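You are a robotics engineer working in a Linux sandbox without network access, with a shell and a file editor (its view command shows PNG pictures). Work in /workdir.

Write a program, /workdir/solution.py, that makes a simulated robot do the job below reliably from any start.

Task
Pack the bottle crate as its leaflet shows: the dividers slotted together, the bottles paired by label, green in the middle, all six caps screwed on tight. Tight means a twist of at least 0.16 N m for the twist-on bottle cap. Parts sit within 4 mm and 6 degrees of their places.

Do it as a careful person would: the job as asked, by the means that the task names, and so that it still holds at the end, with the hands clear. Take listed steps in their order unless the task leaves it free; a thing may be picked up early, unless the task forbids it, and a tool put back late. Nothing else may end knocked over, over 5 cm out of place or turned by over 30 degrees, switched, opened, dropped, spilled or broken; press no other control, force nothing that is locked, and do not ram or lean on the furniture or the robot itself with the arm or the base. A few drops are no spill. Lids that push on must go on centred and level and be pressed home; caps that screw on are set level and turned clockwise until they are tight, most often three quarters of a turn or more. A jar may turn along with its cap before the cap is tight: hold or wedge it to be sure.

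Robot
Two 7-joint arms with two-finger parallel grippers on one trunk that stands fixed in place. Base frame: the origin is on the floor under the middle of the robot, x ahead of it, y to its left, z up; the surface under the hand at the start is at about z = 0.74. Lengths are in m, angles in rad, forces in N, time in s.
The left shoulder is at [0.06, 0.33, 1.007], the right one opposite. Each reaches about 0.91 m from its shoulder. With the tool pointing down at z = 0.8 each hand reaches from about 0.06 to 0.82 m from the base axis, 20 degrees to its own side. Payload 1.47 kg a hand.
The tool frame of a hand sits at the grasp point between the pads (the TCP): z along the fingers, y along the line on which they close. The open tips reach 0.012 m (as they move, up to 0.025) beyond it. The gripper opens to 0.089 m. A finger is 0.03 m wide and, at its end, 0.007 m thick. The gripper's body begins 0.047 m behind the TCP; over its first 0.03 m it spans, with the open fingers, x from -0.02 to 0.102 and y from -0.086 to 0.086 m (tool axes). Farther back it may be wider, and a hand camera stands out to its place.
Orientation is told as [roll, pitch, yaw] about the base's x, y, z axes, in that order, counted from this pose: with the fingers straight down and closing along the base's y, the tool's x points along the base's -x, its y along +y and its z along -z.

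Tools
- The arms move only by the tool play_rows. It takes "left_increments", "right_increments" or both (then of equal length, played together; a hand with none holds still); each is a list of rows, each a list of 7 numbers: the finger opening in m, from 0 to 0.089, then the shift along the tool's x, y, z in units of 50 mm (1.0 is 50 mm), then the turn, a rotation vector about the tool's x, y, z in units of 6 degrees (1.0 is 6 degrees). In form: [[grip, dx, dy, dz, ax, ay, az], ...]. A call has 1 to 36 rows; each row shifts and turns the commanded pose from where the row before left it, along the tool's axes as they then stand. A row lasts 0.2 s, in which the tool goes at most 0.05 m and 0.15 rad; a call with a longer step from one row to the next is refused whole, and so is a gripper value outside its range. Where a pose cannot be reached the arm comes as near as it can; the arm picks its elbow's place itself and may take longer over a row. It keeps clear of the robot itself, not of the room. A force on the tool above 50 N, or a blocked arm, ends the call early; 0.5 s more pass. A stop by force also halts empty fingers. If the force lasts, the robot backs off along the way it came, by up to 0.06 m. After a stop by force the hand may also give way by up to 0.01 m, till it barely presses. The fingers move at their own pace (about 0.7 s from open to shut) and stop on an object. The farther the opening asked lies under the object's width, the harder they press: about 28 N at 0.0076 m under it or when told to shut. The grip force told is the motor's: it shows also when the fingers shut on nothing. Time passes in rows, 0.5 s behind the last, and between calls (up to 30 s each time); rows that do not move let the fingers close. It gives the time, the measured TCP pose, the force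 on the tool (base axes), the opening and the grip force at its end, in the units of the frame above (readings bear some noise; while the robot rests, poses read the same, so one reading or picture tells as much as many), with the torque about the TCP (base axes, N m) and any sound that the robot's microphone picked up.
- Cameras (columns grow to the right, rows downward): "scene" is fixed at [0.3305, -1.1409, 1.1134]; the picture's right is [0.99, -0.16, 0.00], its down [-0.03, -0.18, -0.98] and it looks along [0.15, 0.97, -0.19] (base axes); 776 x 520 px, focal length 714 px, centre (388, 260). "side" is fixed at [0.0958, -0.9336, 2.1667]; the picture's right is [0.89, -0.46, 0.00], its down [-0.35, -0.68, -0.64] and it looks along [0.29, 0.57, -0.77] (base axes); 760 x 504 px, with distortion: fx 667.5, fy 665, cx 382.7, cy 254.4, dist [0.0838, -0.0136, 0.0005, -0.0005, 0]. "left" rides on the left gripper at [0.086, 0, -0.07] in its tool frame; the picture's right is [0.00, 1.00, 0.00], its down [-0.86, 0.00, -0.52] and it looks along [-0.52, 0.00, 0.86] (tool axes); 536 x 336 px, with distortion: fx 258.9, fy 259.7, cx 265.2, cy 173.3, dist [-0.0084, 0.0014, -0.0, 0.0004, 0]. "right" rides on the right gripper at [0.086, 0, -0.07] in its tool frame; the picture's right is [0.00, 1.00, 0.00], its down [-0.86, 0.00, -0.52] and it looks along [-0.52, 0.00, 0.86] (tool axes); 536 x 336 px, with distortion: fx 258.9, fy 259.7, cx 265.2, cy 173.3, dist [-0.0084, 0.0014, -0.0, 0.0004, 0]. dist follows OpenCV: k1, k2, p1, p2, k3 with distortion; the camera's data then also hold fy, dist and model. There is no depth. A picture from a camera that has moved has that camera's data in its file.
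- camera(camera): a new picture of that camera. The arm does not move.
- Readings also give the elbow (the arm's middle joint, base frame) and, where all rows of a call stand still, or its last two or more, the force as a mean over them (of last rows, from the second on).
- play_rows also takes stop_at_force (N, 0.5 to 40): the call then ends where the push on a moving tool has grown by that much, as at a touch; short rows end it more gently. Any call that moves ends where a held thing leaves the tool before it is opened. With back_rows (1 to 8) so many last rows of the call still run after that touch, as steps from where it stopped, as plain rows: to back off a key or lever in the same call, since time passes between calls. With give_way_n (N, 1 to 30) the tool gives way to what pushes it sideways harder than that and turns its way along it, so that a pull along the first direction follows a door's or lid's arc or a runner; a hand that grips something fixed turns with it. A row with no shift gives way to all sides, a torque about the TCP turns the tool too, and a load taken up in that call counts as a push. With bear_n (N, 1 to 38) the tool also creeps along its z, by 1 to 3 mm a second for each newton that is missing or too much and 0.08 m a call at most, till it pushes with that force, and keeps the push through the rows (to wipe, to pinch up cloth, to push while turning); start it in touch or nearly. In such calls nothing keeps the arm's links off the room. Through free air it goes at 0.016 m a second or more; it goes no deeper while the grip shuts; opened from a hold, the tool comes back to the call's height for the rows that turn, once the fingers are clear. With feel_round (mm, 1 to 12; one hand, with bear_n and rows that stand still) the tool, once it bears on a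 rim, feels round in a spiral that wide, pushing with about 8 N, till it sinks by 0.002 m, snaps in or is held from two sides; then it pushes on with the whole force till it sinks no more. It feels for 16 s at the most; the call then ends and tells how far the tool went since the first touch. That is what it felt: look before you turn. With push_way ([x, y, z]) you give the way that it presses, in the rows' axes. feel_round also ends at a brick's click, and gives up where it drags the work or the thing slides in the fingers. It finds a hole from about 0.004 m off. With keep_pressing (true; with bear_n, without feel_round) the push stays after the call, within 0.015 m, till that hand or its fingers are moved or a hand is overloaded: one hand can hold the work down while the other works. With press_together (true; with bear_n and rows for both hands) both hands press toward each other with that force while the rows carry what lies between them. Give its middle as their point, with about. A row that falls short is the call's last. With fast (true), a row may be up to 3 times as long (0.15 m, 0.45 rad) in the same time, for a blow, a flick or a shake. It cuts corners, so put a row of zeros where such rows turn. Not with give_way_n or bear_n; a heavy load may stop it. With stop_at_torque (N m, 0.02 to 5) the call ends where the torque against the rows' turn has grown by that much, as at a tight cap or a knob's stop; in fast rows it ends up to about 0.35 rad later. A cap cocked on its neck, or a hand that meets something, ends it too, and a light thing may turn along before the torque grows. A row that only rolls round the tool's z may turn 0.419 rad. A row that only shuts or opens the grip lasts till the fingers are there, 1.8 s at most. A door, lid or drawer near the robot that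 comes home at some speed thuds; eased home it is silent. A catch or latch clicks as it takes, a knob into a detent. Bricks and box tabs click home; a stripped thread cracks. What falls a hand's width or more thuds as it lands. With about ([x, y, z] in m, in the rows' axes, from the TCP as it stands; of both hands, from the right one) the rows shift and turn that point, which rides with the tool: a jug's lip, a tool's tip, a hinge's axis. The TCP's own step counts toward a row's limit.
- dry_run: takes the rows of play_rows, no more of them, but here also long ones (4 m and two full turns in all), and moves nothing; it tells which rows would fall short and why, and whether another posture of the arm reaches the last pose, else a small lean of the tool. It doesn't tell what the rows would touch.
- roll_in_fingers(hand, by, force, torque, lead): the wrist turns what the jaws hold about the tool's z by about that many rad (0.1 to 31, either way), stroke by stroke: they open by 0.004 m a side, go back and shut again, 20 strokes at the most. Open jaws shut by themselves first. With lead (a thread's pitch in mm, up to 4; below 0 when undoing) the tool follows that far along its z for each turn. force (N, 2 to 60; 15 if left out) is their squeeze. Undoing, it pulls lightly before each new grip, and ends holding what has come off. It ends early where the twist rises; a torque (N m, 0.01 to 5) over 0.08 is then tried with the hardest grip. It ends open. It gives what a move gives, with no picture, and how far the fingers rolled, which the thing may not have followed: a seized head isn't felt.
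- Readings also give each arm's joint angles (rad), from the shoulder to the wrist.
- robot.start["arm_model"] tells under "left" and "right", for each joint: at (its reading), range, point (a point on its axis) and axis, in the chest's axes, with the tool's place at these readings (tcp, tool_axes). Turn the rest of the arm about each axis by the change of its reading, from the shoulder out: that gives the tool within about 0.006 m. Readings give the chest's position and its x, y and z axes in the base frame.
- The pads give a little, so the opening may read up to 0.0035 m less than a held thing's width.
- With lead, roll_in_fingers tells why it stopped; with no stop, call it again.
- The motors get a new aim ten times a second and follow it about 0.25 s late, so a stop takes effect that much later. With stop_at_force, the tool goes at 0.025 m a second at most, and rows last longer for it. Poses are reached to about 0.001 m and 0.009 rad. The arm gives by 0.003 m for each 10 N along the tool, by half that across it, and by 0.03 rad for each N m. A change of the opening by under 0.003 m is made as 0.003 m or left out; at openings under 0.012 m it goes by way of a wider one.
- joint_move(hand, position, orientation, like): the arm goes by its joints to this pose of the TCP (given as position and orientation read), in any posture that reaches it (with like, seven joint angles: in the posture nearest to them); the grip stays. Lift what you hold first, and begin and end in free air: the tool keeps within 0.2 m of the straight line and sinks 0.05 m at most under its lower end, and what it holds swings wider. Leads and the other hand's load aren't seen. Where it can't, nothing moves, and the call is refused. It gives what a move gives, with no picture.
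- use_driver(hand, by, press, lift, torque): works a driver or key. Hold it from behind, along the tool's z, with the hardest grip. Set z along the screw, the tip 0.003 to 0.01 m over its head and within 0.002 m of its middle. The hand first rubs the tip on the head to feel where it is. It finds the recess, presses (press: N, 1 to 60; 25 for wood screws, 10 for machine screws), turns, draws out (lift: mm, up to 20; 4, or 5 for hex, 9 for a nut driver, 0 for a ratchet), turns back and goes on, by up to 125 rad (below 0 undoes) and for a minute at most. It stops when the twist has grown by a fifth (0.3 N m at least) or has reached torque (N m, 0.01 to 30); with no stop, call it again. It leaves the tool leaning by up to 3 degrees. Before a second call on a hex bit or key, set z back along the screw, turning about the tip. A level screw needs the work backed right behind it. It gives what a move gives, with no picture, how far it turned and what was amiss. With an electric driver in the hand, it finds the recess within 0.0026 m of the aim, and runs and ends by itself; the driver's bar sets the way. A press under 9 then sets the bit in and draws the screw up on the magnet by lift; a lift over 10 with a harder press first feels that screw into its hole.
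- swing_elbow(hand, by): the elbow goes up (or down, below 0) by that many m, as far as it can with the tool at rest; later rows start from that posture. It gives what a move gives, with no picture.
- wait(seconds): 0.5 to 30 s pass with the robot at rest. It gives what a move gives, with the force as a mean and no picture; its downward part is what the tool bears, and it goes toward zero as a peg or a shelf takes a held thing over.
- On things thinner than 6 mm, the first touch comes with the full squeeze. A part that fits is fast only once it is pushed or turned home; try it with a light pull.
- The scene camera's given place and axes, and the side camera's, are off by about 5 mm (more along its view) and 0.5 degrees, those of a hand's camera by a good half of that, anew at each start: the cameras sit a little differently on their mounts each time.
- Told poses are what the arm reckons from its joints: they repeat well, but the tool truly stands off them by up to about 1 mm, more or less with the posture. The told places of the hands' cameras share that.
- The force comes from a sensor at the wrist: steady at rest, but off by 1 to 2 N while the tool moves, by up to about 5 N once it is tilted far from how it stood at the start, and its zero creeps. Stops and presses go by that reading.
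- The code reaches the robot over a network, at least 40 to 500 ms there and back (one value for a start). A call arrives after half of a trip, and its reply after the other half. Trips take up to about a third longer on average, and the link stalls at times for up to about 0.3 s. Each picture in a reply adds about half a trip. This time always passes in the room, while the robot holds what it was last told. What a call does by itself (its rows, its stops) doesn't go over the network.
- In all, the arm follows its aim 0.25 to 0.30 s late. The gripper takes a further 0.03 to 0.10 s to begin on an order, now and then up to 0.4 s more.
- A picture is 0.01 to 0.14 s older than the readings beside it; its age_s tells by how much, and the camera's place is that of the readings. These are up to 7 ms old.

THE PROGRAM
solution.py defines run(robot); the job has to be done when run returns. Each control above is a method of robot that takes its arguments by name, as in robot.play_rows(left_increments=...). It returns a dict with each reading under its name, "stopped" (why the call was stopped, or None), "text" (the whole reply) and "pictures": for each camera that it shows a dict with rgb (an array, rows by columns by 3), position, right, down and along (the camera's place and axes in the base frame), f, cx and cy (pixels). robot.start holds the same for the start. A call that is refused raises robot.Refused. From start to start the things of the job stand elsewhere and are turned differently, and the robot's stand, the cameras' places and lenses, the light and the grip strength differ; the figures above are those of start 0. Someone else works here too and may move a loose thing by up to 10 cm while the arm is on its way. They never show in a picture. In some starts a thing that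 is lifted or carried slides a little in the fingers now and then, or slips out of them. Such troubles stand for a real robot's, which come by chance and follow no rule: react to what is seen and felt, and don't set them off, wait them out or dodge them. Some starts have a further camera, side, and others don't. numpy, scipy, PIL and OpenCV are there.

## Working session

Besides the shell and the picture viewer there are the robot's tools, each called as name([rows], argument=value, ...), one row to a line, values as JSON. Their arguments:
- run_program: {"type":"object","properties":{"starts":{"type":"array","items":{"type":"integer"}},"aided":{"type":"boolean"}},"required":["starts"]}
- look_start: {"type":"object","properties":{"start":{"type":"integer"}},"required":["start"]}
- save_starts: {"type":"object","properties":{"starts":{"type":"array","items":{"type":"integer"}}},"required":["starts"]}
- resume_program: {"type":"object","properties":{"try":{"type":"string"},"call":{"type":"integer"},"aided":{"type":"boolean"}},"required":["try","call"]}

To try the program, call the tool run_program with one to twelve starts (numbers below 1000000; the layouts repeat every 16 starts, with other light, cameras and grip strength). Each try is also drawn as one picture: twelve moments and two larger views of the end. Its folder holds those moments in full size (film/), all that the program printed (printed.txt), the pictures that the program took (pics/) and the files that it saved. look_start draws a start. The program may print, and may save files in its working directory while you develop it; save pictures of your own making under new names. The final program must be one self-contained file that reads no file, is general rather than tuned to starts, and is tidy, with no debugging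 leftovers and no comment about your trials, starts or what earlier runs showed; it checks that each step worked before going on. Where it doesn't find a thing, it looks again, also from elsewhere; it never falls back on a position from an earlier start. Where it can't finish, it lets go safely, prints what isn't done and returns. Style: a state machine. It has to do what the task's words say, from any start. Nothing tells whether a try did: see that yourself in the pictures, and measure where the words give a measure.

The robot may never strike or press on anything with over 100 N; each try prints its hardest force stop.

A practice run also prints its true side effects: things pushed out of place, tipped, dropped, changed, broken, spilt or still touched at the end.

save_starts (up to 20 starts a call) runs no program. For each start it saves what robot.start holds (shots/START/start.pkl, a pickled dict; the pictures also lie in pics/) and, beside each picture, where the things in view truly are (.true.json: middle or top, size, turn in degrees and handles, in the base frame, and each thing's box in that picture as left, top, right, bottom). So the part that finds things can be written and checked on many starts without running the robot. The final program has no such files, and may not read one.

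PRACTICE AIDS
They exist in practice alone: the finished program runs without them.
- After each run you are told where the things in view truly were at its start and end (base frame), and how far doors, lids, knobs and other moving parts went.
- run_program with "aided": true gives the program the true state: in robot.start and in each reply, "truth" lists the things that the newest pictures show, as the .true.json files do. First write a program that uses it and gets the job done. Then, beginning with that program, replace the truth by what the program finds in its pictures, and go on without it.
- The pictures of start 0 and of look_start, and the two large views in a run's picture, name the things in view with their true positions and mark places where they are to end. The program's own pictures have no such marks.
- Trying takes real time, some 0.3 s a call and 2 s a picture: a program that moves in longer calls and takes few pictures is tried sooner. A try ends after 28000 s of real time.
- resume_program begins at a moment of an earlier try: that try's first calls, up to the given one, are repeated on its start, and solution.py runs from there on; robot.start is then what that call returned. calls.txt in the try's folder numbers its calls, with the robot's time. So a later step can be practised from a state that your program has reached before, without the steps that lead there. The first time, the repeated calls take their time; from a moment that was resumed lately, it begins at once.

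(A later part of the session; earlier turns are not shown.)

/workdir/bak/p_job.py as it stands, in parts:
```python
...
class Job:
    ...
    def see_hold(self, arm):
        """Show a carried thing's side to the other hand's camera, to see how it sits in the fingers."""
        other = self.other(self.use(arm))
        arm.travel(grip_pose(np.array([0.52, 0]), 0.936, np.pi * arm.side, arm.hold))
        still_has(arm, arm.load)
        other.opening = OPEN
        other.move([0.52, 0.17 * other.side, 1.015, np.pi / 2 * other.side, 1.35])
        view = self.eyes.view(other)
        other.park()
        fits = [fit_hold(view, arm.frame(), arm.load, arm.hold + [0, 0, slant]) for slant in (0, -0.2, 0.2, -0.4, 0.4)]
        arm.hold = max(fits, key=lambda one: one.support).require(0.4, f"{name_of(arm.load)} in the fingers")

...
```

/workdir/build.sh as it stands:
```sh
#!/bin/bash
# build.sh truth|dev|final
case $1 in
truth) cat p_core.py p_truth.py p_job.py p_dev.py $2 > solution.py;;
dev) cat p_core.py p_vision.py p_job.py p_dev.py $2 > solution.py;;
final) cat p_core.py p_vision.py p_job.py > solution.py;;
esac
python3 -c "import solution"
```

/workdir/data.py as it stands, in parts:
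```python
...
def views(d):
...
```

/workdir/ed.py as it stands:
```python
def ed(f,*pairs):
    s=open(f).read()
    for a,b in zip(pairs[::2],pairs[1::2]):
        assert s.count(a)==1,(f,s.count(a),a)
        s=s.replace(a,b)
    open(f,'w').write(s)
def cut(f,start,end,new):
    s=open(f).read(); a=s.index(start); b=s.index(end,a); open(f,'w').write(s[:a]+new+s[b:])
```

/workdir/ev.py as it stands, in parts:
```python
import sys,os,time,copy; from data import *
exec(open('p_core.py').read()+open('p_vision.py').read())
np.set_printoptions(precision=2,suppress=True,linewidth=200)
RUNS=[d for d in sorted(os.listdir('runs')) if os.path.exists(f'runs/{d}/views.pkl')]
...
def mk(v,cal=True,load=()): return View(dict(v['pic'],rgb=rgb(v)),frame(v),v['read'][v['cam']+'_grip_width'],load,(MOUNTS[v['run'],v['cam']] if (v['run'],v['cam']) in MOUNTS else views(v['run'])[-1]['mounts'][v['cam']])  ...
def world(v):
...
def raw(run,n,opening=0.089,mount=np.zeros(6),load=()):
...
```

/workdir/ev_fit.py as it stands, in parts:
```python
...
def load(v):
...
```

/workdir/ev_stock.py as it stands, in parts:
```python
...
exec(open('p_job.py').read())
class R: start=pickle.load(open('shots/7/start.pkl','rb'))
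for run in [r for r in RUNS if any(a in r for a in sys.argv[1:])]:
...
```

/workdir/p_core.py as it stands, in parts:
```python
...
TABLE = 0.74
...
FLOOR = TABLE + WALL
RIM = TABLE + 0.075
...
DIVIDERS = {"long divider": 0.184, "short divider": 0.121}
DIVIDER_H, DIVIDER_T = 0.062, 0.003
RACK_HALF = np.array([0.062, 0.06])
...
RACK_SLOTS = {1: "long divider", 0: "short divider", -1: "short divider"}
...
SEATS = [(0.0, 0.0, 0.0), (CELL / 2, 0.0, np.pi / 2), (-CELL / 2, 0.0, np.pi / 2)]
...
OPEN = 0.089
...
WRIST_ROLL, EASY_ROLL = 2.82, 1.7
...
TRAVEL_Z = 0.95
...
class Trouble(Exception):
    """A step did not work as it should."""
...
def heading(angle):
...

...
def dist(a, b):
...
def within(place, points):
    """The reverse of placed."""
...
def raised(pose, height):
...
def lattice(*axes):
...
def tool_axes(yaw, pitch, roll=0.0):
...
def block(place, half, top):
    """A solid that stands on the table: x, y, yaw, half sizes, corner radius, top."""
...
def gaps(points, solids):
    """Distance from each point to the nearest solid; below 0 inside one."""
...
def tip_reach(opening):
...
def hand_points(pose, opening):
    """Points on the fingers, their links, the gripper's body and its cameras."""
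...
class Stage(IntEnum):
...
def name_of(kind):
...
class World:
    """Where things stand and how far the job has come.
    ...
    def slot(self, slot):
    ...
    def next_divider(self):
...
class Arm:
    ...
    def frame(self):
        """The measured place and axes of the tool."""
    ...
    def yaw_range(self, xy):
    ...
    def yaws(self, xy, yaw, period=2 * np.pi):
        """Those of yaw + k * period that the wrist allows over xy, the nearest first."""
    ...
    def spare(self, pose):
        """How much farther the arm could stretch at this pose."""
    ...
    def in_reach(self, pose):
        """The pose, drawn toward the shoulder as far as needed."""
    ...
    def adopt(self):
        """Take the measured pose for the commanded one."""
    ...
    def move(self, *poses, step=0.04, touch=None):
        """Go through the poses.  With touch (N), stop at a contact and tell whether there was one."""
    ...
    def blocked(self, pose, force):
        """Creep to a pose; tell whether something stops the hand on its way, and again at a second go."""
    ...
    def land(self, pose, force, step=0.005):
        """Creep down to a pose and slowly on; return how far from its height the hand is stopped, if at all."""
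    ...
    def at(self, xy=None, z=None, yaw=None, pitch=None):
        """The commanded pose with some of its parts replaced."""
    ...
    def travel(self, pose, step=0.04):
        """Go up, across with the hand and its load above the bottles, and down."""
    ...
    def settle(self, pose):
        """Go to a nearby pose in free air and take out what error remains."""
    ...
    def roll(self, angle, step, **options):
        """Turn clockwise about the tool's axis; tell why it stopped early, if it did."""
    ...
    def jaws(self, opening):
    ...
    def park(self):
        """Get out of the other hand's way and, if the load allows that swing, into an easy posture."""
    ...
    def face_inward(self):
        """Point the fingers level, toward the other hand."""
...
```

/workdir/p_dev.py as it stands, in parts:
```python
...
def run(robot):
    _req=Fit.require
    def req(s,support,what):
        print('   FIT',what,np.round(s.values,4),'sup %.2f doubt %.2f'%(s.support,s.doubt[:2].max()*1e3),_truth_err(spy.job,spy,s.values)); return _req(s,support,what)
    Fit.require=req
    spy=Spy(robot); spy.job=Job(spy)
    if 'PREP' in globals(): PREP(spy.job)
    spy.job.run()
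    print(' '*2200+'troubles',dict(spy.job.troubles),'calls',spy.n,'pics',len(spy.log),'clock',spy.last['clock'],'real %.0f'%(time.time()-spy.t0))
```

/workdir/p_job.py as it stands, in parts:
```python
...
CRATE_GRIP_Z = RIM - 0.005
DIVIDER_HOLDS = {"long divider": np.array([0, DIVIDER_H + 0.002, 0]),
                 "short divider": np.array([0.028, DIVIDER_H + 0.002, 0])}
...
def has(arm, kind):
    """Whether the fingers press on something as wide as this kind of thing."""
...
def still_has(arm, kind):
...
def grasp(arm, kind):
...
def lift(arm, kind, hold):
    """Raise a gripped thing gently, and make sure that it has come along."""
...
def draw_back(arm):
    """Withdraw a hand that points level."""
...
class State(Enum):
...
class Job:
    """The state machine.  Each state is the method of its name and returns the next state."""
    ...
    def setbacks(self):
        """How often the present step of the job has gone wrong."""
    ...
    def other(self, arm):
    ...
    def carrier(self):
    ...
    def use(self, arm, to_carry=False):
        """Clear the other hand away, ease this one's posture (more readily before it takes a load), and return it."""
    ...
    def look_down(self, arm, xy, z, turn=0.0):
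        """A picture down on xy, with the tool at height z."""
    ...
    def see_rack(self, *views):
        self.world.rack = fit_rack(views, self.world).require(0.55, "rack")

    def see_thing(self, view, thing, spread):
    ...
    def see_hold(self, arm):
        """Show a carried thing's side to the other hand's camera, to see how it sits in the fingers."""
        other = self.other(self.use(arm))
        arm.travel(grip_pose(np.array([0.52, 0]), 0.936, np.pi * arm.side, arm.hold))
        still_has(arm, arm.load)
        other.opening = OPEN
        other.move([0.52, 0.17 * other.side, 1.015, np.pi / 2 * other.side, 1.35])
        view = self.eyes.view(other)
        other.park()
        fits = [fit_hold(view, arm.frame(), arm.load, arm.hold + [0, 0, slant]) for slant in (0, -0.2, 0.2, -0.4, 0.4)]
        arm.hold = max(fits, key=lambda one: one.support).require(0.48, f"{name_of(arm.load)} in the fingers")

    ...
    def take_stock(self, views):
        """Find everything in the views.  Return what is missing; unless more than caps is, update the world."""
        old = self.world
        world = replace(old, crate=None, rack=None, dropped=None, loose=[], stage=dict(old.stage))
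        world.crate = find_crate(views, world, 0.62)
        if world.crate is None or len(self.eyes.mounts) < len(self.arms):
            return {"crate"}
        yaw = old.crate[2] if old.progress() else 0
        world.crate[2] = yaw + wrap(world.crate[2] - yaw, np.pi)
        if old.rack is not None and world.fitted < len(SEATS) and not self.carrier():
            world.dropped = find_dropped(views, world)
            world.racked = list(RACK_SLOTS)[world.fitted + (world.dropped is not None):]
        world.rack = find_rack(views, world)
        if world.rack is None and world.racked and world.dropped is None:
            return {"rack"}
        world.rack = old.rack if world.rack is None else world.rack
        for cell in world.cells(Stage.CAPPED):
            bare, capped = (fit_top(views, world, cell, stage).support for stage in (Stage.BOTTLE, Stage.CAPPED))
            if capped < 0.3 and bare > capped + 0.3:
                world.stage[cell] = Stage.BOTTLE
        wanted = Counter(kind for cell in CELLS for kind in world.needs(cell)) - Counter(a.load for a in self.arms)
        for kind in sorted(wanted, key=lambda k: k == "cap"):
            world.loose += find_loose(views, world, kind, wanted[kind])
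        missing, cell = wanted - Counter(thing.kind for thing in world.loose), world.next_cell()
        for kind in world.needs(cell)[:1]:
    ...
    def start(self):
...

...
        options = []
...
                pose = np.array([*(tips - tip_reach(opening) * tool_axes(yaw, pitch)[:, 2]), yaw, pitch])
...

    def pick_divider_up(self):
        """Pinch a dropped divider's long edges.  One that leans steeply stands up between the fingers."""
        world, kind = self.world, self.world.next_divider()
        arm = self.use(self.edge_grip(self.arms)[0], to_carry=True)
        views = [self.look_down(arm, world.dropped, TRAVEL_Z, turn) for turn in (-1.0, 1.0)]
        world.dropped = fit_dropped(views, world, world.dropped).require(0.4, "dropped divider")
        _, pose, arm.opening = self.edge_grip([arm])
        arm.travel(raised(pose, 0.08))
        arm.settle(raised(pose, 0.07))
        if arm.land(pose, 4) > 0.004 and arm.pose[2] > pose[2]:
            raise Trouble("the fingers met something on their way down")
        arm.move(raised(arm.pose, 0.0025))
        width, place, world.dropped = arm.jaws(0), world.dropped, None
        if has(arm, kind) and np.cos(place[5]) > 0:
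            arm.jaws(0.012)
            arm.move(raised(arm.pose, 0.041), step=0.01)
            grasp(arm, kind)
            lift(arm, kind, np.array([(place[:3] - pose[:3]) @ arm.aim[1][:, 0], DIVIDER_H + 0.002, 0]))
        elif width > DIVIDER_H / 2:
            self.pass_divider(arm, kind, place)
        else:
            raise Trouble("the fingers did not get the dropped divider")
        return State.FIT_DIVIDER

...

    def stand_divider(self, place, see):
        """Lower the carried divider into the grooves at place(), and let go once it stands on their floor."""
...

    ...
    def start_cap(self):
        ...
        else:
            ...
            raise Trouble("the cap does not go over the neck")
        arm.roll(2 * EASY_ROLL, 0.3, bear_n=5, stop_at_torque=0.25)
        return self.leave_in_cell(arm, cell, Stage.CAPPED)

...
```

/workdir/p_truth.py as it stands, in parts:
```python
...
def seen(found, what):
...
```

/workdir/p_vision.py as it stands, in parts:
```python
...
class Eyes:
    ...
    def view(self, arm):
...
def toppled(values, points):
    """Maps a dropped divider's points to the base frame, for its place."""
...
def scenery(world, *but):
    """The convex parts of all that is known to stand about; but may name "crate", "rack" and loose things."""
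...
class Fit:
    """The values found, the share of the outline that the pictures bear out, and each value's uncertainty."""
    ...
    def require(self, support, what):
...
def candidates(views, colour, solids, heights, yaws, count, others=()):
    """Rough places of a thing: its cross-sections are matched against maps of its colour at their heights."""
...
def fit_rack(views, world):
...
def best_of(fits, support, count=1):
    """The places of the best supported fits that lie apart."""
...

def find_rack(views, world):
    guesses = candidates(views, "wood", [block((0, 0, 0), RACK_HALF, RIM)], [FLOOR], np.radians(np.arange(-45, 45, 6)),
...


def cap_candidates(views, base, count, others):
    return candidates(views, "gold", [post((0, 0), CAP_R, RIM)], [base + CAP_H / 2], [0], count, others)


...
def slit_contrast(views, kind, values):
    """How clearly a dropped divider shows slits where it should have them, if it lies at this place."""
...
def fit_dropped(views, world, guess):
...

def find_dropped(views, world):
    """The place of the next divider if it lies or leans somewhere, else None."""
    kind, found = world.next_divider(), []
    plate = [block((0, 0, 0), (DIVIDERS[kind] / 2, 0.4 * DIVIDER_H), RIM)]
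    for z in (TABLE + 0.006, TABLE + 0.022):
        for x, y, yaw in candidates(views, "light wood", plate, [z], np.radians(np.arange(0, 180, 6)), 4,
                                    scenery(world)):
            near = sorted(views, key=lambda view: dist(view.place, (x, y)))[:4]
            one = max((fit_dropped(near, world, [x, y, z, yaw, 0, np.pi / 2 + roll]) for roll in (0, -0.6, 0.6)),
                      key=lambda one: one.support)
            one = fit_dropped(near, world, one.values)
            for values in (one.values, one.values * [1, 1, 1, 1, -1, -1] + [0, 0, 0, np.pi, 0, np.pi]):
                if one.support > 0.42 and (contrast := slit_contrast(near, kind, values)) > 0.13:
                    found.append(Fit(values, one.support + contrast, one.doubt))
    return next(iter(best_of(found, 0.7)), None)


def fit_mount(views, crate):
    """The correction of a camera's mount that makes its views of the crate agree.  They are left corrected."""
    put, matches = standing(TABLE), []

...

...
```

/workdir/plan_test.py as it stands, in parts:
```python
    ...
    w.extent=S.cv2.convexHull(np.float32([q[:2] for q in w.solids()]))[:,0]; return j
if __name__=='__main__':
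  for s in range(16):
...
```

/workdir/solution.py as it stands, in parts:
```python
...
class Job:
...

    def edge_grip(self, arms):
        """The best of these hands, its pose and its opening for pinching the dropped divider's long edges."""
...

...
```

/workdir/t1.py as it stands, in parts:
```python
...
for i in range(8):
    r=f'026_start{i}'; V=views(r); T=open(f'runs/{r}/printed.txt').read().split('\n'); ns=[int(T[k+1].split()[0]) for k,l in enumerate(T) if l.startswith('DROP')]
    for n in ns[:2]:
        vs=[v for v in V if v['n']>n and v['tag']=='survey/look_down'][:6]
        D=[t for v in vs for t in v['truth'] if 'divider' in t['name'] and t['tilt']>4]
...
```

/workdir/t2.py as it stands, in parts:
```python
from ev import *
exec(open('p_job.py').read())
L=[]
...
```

```bash
cd /workdir && cat > ev_drop.py <<'E'
from ev import *
exec(open('p_job.py').read())
np.set_printoptions(precision=3)
class R: start=pickle.load(open('shots/7/start.pkl','rb'))
def cases(pre):
    if '026' in pre:
        V=[v for v in views('023_start1013') if 128<v['n']<142]; yield '1013',[mk(v) for v in V],world(V[-1]),[.619,-.158,.756]
        yield '2002',[raw('024_start2002',n) for n in (203,205,207,211,214,216)],World(crate=np.array([.569,.001,0]),rack=np.array([.711,-.215,0]),fitted=1),[.743,-.216,.767]
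    for r in [r for r in RUNS if r[:3] in pre]:
        V=views(r); T=open(f'runs/{r}/printed.txt').read().split('\n')
        for n in [int(T[k+1].split()[0]) for k,l in enumerate(T) if l.startswith('DROP')]:
            vs=[v for v in V if v['n']>n and v['tag']=='survey/look_down'][:6]
            D=[t['centre']+[t['tilt']] for v in vs for t in v['truth'] if 'divider' in t['name'] and t['tilt']>4]
            yield f'{r[:3]}_{r[9:]}n{n}',[mk(v) for v in vs],world(vs[-1]),D[:1]
def job(X,W):
    j=Job(R); j.eyes.mounts=dict(left=0,right=0); W.extent=np.zeros((3,2)); j.world=W
    for a in j.arms: a.pose=a.rest.copy()
    return j,j.take_stock(X)
if __name__=='__main__':
  for name,X,W,D in cases(sys.argv[1:]):
    j,m=job(X,W); w=j.world; g=''
    if w.dropped is not None:
        try: g=j.edge_grip(w.dropped,j.arms); g='%.3f %s %s'%(g[0],g[1].name[0],g[2][3:])
        except Trouble: g='NO GRIP'
    print(name,D,m or '',w.dropped,g)
E
python - <<'E'
from ed import *
cut('p_job.py','    def edge_grip(self, arms):','    def pick_divider_up(self):','''    def edge_grip(self, place, arms):
        """The rate, hand, pose and opening of the best pinch across a divider that has dropped at this place."""
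        half = DIVIDERS[self.world.next_divider()] / 2 - 0.008
        solids = [solid for solid in self.world.solids() if gaps(place[:3], [solid]) < 0.2]
        opening, sag = DIVIDER_H * abs(np.sin(place[5])) + 0.01, DIVIDER_H / 2 * abs(np.cos(place[5]))
        options = []
        for arm, along, lean, sign in product(arms, np.linspace(-half, half, 9), (0, -0.35, 0.35), (1, -1)):
            tips, pitch = toppled(place, [along, 0, DIVIDER_H / 2]) - [0, 0, sag], sign * place[4] + lean
            for yaw in arm.yaws(tips, place[3] + np.pi * (sign < 0)):
                pose = np.array([*(tips - tip_reach(opening) * tool_axes(yaw, pitch)[:, 2]), yaw, pitch])
                room = gaps(hand_points(raised(pose, 0.003), opening), solids).min()
                fits = min(room + 0.002, arm.spare(raised(pose, 0.02)), 0.006)
                options.append((fits - 0.02 * abs(along) - 0.004 * abs(lean), arm, pose, opening))
        return max(options, key=lambda option: option[0])

''')
ed('p_job.py','.require(0.4, f"{name_of(arm.load)} in the fingers")','.require(0.48, f"{name_of(arm.load)} in the fingers")')
E
grep -c "def pick_divider_up" p_job.py; python ev_drop.py 026
```

```text
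1
1013 [0.619, -0.158, 0.756]  [ 0.619 -0.158  0.758  2.138  0.279  1.59 ] 0.006 l [2.138 0.279]
2002 [0.743, -0.216, 0.767]  [ 0.742 -0.212  0.768  1.572 -0.024  1.605] 0.006 r [-4.711 -0.024]
026_0n98 [[0.611, -0.121, 0.754, 88]] {'cap'} [ 0.611 -0.12   0.755  0.978  0.13   1.549] 0.005 r [-5.305  0.13 ]
026_1n72 [[0.78, -0.271, 0.746, 98]]  [ 0.78  -0.272  0.747  1.558 -0.006  1.766] -0.006 r [-4.726 -0.006]
026_2n107 [[0.607, -0.169, 0.757, 90]] {'cap'} [ 0.607 -0.169  0.76   4.895  0.003  1.57 ] 0.005 r [-1.388  0.003]
026_2n206 [[0.779, -0.124, 0.741, 90]]  [ 0.779 -0.124  0.746  2.929  0.048  1.654] 0.004 r [-0.213 -0.398]
026_3n90 [[0.758, -0.191, 0.767, 90]]  [ 0.758 -0.192  0.769  1.454 -0.011  1.577] 0.001 r [-1.688  0.361]
026_4n67 [[0.589, -0.201, 0.783, 30]] {'cap'} None 
026_5n70 [[0.624, -0.157, 0.784, 90]]  [ 0.624 -0.156  0.785  4.237 -0.492  1.552] 0.006 r [-5.187  0.492]
026_5n147 [[0.652, -0.226, 0.764, 91]]  [ 0.652 -0.224  0.766  5.068  0.249  1.59 ] 0.002 r [-1.215  0.249]
026_6n105 []  None 
026_6n163 [[0.634, -0.1, 0.754, 115]]  [ 0.634 -0.1    0.755  3.22  -0.002  2.045] 0.005 r [-3.063 -0.002]
026_7n93 [] {'rack'} None 
```

```bash
cd /workdir && python - <<'E'
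from ed import *
cut('p_vision.py','def find_dropped(views, world):','def fit_mount(views, crate):','''def find_dropped(views, world):
    """The place of the next divider if it lies, leans or stands anywhere but in a slot of the rack, else None."""
    kind, found = world.next_divider(), []
    slots = np.array([[*world.slot(slot)[:2], FLOOR + DIVIDER_H / 2] for slot in RACK_SLOTS])
    for height, half, slants in (0.006, 0.025, (0, 0.6)), (0.022, 0.025, (0, 0.6)), (0.042, 0.01, (0, 1.0, 1.5)):
        for x, y, yaw in candidates(views, "light wood", [block((0, 0, 0), (DIVIDERS[kind] / 2, half), RIM)],
                                    [TABLE + height], np.radians(np.arange(0, 180, 6)), 6, scenery(world, "rack")):
            near = sorted(views, key=lambda view: dist(view.place, (x, y)))[:4]
            fits = [fit_dropped(near, world, [x, y, TABLE + height, yaw, 0, np.pi / 2 + slant])
                    for slant in np.union1d(slants, np.negative(slants))]
            one = fit_dropped(near, world, max(fits, key=lambda one: one.support).values)
            if one.support < 0.42 or np.linalg.norm(slots - one.values[:3], axis=1).min() < 0.009:
                continue
            for values in (one.values, one.values * [1, 1, 1, 1, -1, -1] + [0, 0, 0, np.pi, 0, np.pi]):
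                if (contrast := slit_contrast(near, kind, values)) > 0.13:
                    found.append(Fit(values, one.support + contrast, one.doubt))
    return next(iter(best_of(found, 0.75)), None)


''')
cut('p_vision.py','def find_rack(views, world):','def cap_candidates(','''def find_rack(views, world, yaws):
    """The rack's place, with a yaw within an eighth of a turn of one of these."""
    guesses = candidates(views, "wood", [block((0, 0, 0), RACK_HALF, RIM)], [FLOOR],
                         yaws[0] + np.radians(np.arange(-45, 45, 6)), 3, scenery(world))
    fits = [fit_rack(views, replace(world, rack=guess + [0, 0, yaw - yaws[0]])) for guess in guesses for yaw in yaws]
    return next(iter(best_of(fits, 0.5)), None)


''')
ed('p_job.py','''        if old.rack is not None and world.fitted < len(SEATS) and not self.carrier():
            world.dropped = find_dropped(views, world)
            world.racked = list(RACK_SLOTS)[world.fitted + (world.dropped is not None):]
        world.rack = find_rack(views, world)
        if world.rack is None and world.racked and world.dropped is None:
            return {"rack"}
        world.rack = old.rack if world.rack is None else world.rack
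''','''        rack = find_rack(views, world, np.arange(4) * np.pi / 2 if old.rack is None else old.rack[2:])
        world.rack = old.rack if rack is None else rack
        if world.rack is None:
            return {"rack"}
        if old.rack is not None and world.fitted < len(SEATS) and not self.carrier():
            world.dropped = find_dropped(views, world)
            world.racked = list(RACK_SLOTS)[world.fitted + (world.dropped is not None):]
''','''        self.world.rack = fit_rack(views, self.world).require(0.55, "rack")
''','''        fits = [fit_rack(views, replace(self.world, racked=self.world.racked[gone:])) for gone in (0, 1)]
        self.world.rack = max(fits, key=lambda one: min(one.support, 0.65)).require(0.55, "rack")
''')
cut('p_job.py','    def pick_divider_up(self):','    def stand_divider(self, place, see):','''    def pick_divider_up(self):
        """Pinch a dropped divider's long edges.  One that leans steeply stands up between the fingers."""
        world, kind = self.world, self.world.next_divider()
        arm = self.use(self.edge_grip(self.arms)[0], to_carry=True)
        views = [self.look_down(arm, world.dropped, TRAVEL_Z, turn) for turn in (-1.0, 1.0)]
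        views.append(self.look_down(arm, world.dropped[:2] - [0.09, 0], TRAVEL_Z))
        world.dropped = fit_dropped(views, world, world.dropped).require(0.35, "dropped divider")
        _, pose, arm.opening = self.edge_grip([arm])
        arm.travel(raised(pose, 0.08))
        arm.settle(arm.in_reach(raised(pose, 0.07)))
        arm.land(pose, 4)
        if arm.pose[2] > pose[2] + 0.004 + DIVIDER_H / 2 * np.cos(world.dropped[5]) ** 4:
            raise Trouble("the fingers met something on their way down")
        arm.move(raised(arm.pose, 0.002))
        width, place, world.dropped = arm.jaws(0), world.dropped, None
        if has(arm, kind) and np.cos(place[5]) > 0:
            arm.jaws(0.012)
            arm.move(arm.at(z=pose[2] + 0.038), step=0.01)
            grasp(arm, kind)
            lift(arm, kind, np.array([(place[:3] - pose[:3]) @ arm.aim[1][:, 0], DIVIDER_H + 0.002, pose[4]]))
        elif width > DIVIDER_H / 2:
            self.pass_divider(arm, kind, place)
        else:
            raise Trouble("the fingers did not get the dropped divider")
        return State.FIT_DIVIDER

    def pass_divider(self, giver, kind, place):
        """Bring a divider, pinched by its edges at this place, level into the other hand, top edge first."""
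        taker, (tool, axes), origin = self.other(giver), giver.frame(), giver.pose.copy()
        middle = (place[:3] - tool) @ axes * [1, 0, 1]
        handles = middle + (toppled(place, lattice([-0.038, 0.038], [0], [DIVIDER_H + 0.002])) - place[:3]) @ axes
        along = handles[1] - handles[0]
        meeting = np.array([0.52, 0.06 * giver.side, 1.02, np.pi / 2 * taker.side, np.pi / 2])
        turn = giver.yaws(meeting, np.pi * (handles[0, 1] * taker.side < 0))[0], np.arctan(along[2] / along[0])
        middle, *handles = np.vstack([middle, handles]) @ tool_axes(*turn).T
        handle = min(handles, key=lambda point: abs(abs(point[0]) - 0.08))
        offer = np.array([*(meeting[:3] - handle), *turn])
        giver.move(raised(giver.pose, 0.015), step=0.003)
        giver.travel(offer + [0, 0.05 * giver.side, 0, 0, 0])
        taker.face_inward()
        taker.opening = 0.036
        taker.settle(meeting)
        taker.roll(np.pi / 2 * giver.side, 0.3)
        if giver.blocked(offer, 5) or taker.jaws(0) < DIVIDER_T / 2:
            draw_back(taker)
            taker.park()
            giver.travel(raised(origin, 0.08))
            giver.land(origin, 4)
            raise Trouble("the other hand did not get the divider")
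        taker.load, taker.hold = kind, np.array([(middle - handle) @ taker.aim[1][:, 0], DIVIDER_H + 0.002, 0])
        giver.jaws(OPEN)
        giver.move(raised(giver.pose, 0.06), step=0.015)
        giver.park()
        still_has(taker, kind)
        taker.park()

''')
cut('p_job.py','    def edge_grip(self, place, arms):','    def pick_divider_up(self):','''    def edge_grip(self, arms):
        """The hand, pose and opening for a pinch across the dropped divider: the best, or after setbacks the next."""
        place, half = self.world.dropped, DIVIDERS[self.world.next_divider()] / 2 - 0.008
        solids = [solid for solid in self.world.solids() if gaps(place[:3], [solid]) < 0.2]
        opening, sag = max(DIVIDER_H * abs(np.sin(place[5])) + 0.01, 0.02), DIVIDER_H / 2 * abs(np.cos(place[5]))
        options = []
        for arm, along, lean, sign in product(arms, np.linspace(-half, half, 9), (0, -0.35, 0.35), (1, -1)):
            tips, pitch = toppled(place, [along, 0, DIVIDER_H / 2]) - [0, 0, sag], sign * place[4] + lean
            for yaw in arm.yaws(tips, place[3] + np.pi * (sign < 0)):
                pose = np.array([*(tips - tip_reach(opening) * tool_axes(yaw, pitch)[:, 2]), yaw, pitch])
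                room, spare = gaps(hand_points(raised(pose, 0.003), opening), solids).min(), arm.spare(pose) - 0.004
                rate = min(room + 0.002, spare, 0.006) - 0.02 * abs(along) - 0.008 * abs(lean)
                if rate > -0.015:
                    options.append((rate, arm, pose, min(opening + 2 * max(-spare, 0), OPEN)))
        if not options:
            raise Trouble("no hand can get at the dropped divider")
        return sorted(options, key=lambda option: -option[0])[max(self.setbacks() - 2, 0) % len(options)][1:]

''')
E
sed -i "s/try: g=j.edge_grip.*/try: g=j.edge_grip(j.arms); g='%s %s %.3f'%(g[0].name[0],g[1][3:],g[2])/; s/print(name,D,m or '',w.dropped,g)/print(name,D,m or '',w.dropped,g,'rack',(w.rack-W.rack).round(3))/" ev_drop.py; time python ev_drop.py 026
cat > ev_neg.py <<'E'
from ev_drop import *
n=0
for r in [r for r in RUNS if r[:3] in('019','021','023')]:
    V=views(r)[:6]; X=[mk(v) for v in V]; W=world([v for v in views(r) if v['world']['crate'] is not None][0]); W.loose=[]
    for W.fitted in (0,1):
        d=find_dropped(X,W); n+=1
        if d is not None: print(r,W.fitted,d,fit_dropped(X,W,d).support,slit_contrast(X,W.next_divider(),d),within(W.rack,d[:2]))
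print(n,'checked')
E
time python ev_neg.py
```

```text
1013 [0.619, -0.158, 0.756]  [ 0.619 -0.158  0.758  2.138  0.277  1.591] l [2.138 0.277] 0.072 rack [ 0.    -0.     0.005]
2002 [0.743, -0.216, 0.767]  [ 0.742 -0.212  0.768  1.572 -0.024  1.605] r [-4.711 -0.024] 0.072 rack [0. 0. 0.]
026_0n98 [[0.611, -0.121, 0.754, 88]] {'cap'} [ 0.611 -0.12   0.755  0.978  0.13   1.549] r [-5.305  0.13 ] 0.072 rack [-0.001 -0.    -0.008]
026_1n72 [[0.78, -0.271, 0.746, 98]]  [ 0.78  -0.272  0.747  1.558 -0.006  1.766] r [-4.726 -0.006] 0.089 rack [-0.    -0.    -0.003]
026_2n107 [[0.607, -0.169, 0.757, 90]] {'cap'} [ 0.607 -0.169  0.76   4.895  0.005  1.571] r [-1.388  0.005] 0.072 rack [0. 0. 0.]
026_2n206 [[0.779, -0.124, 0.741, 90]]  [ 0.779 -0.124  0.746  2.929  0.048  1.654] r [-0.213 -0.398] 0.072 rack [-0.    -0.001  0.   ]
026_3n90 [[0.758, -0.191, 0.767, 90]]  [ 0.758 -0.192  0.769  1.453 -0.012  1.576] r [-4.83  -0.012] 0.072 rack [0. 0. 0.]
026_4n67 [[0.589, -0.201, 0.783, 30]]  [ 0.589 -0.201  0.783  5.274 -0.188  0.514] r [-4.151  0.188] 0.041 rack [ 0.001  0.001 -0.003]
026_5n70 [[0.624, -0.157, 0.784, 90]]  [ 0.624 -0.156  0.785  4.237 -0.492  1.551] r [-5.188  0.492] 0.072 rack [0. 0. 0.]
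026_5n147 [[0.652, -0.226, 0.764, 91]]  [ 0.652 -0.224  0.766  5.068  0.249  1.59 ] r [-1.215  0.249] 0.072 rack [-0.001  0.     0.004]
026_6n105 []  None  rack [ 0.002 -0.    -0.015]
026_6n163 [[0.634, -0.1, 0.754, 115]]  [ 0.634 -0.1    0.755  3.22  -0.002  2.044] r [-3.063 -0.002] 0.065 rack [ 0.    -0.    -0.002]
026_7n93 []  None  rack [0. 0. 0.]
019_start470 1 [ 0.692 -0.226  0.782  1.54   0.02   3.134] 0.8320610687022901 0.12241027 [0.041 0.033]
019_start495 1 [ 0.75  -0.209  0.778  4.711 -0.038  3.155] 0.7196652719665272 0.1682339 [ 0.043 -0.031]
023_start1001 1 [ 0.724 -0.119  0.779  4.418 -0.005  3.141] 0.7484076433121019 0.28023484 [0.042 0.032]
72 checked
real	1m16.283s
user	2m2.334s
sys	0m0.569s

real	3m27.770s
user	6m24.033s
sys	0m0.600s
```

```bash
cd /workdir && python - <<'E'
from ed import *
ed('p_job.py','''        arm.roll(2 * EASY_ROLL, 0.3, bear_n=5, stop_at_torque=0.25)
''','''        self.see_level(arm, view)
        arm.roll(2 * EASY_ROLL, 0.3, bear_n=5, stop_at_torque=0.25)
''')
from ev import *
print([t for v in views('026_start7') if 93<v['n']<125 for t in v['truth'] if t['name']=='long divider'][-1])
E
cat > prep_div.py <<'E'

def PREP(j):
    fd=j.fit_divider; done=[]
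    def fit_divider():
        w=j.world; a=j.right
        if w.fitted in done or not a.load: return fd()
        done.append(w.fitted); rng=np.random.default_rng(int(w.crate[0]*1e7)+w.fitted)
        kind=int(rng.integers(2)); print('DROP kind',kind)
        if kind==0:
            p=a.at(z=rng.uniform(.86,.98)); p[:2]+=rng.uniform(-.012,.012,2); a.move(raised(a.pose,.01),p)
        else:
            s=rng.uniform(.05,.55); p=a.at(a.pose[:2]+s*(np.array([.52,0])-a.pose[:2]),.985); p[3]=np.clip(p[3]+rng.uniform(-.9,.9),*a.yaw_range(p)); a.travel(p)
        a.jaws(.03); a.load=None; a.adopt()
        return State.RECOVER
    j.fit_divider=fit_divider
    d=j.decide
    def decide():
        w=j.world
        if w.fitted<3 and j.setbacks()>=4 and not j.carrier(): print('SKIP_DIVIDERS: yes'); w.fitted=3; w.dropped=None
        s=d()
        return State.GIVE_UP if s is State.TIGHTEN_CAP or j.setbacks()>4 or s is State.TAKE_BOTTLE and not CAPS else s
    j.decide=decide
    st=j.see_top; seen=[]
    def see_top(views,cell):
        xy=st(views,cell)
        if j.right.load=='cap' and cell not in seen:
            seen.append(cell); rng=np.random.default_rng(int(xy[0]*1e7)); o=rng.choice([-1,1])*rng.uniform(.0015,.0055); print('OFFSET %.1f'%(o*1e3))
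            return xy+o*heading(j.right.pose[3]+(np.pi/2 if len(seen)==3 else 0))
        return xy
    j.see_top=see_top
    if not hasattr(j,'see_level'):
        def see_level(arm,view):
            j.eyes.view(arm); t=min(j.robot.log[-1]['truth'],key=lambda t:np.linalg.norm(t['centre']-arm.frame()[0]))
            if t['tilt']>12: raise Trouble('cocked %d'%t['tilt'])
        j.see_level=see_level
    lc=j.leave_in_cell
    def after_roll(arm,cell,stage):
        if stage==Stage.CAPPED: j.eyes.view(arm)
        return lc(arm,cell,stage)
    j.leave_in_cell=after_roll
CAPS=True
E
sed -i "s/print(' '\*2200+'troubles'/print('.'*2300+'troubles'/" p_dev.py; ./build.sh dev prep_div.py
```

```text
{'name': 'long divider', 'centre': [0.697, -0.095, 0.779], 'size': [0.184, 0.003, 0.062], 'yaw': -87.0, 'tilt': 1, 'foot_top_z': [0.748, 0.81]}
```

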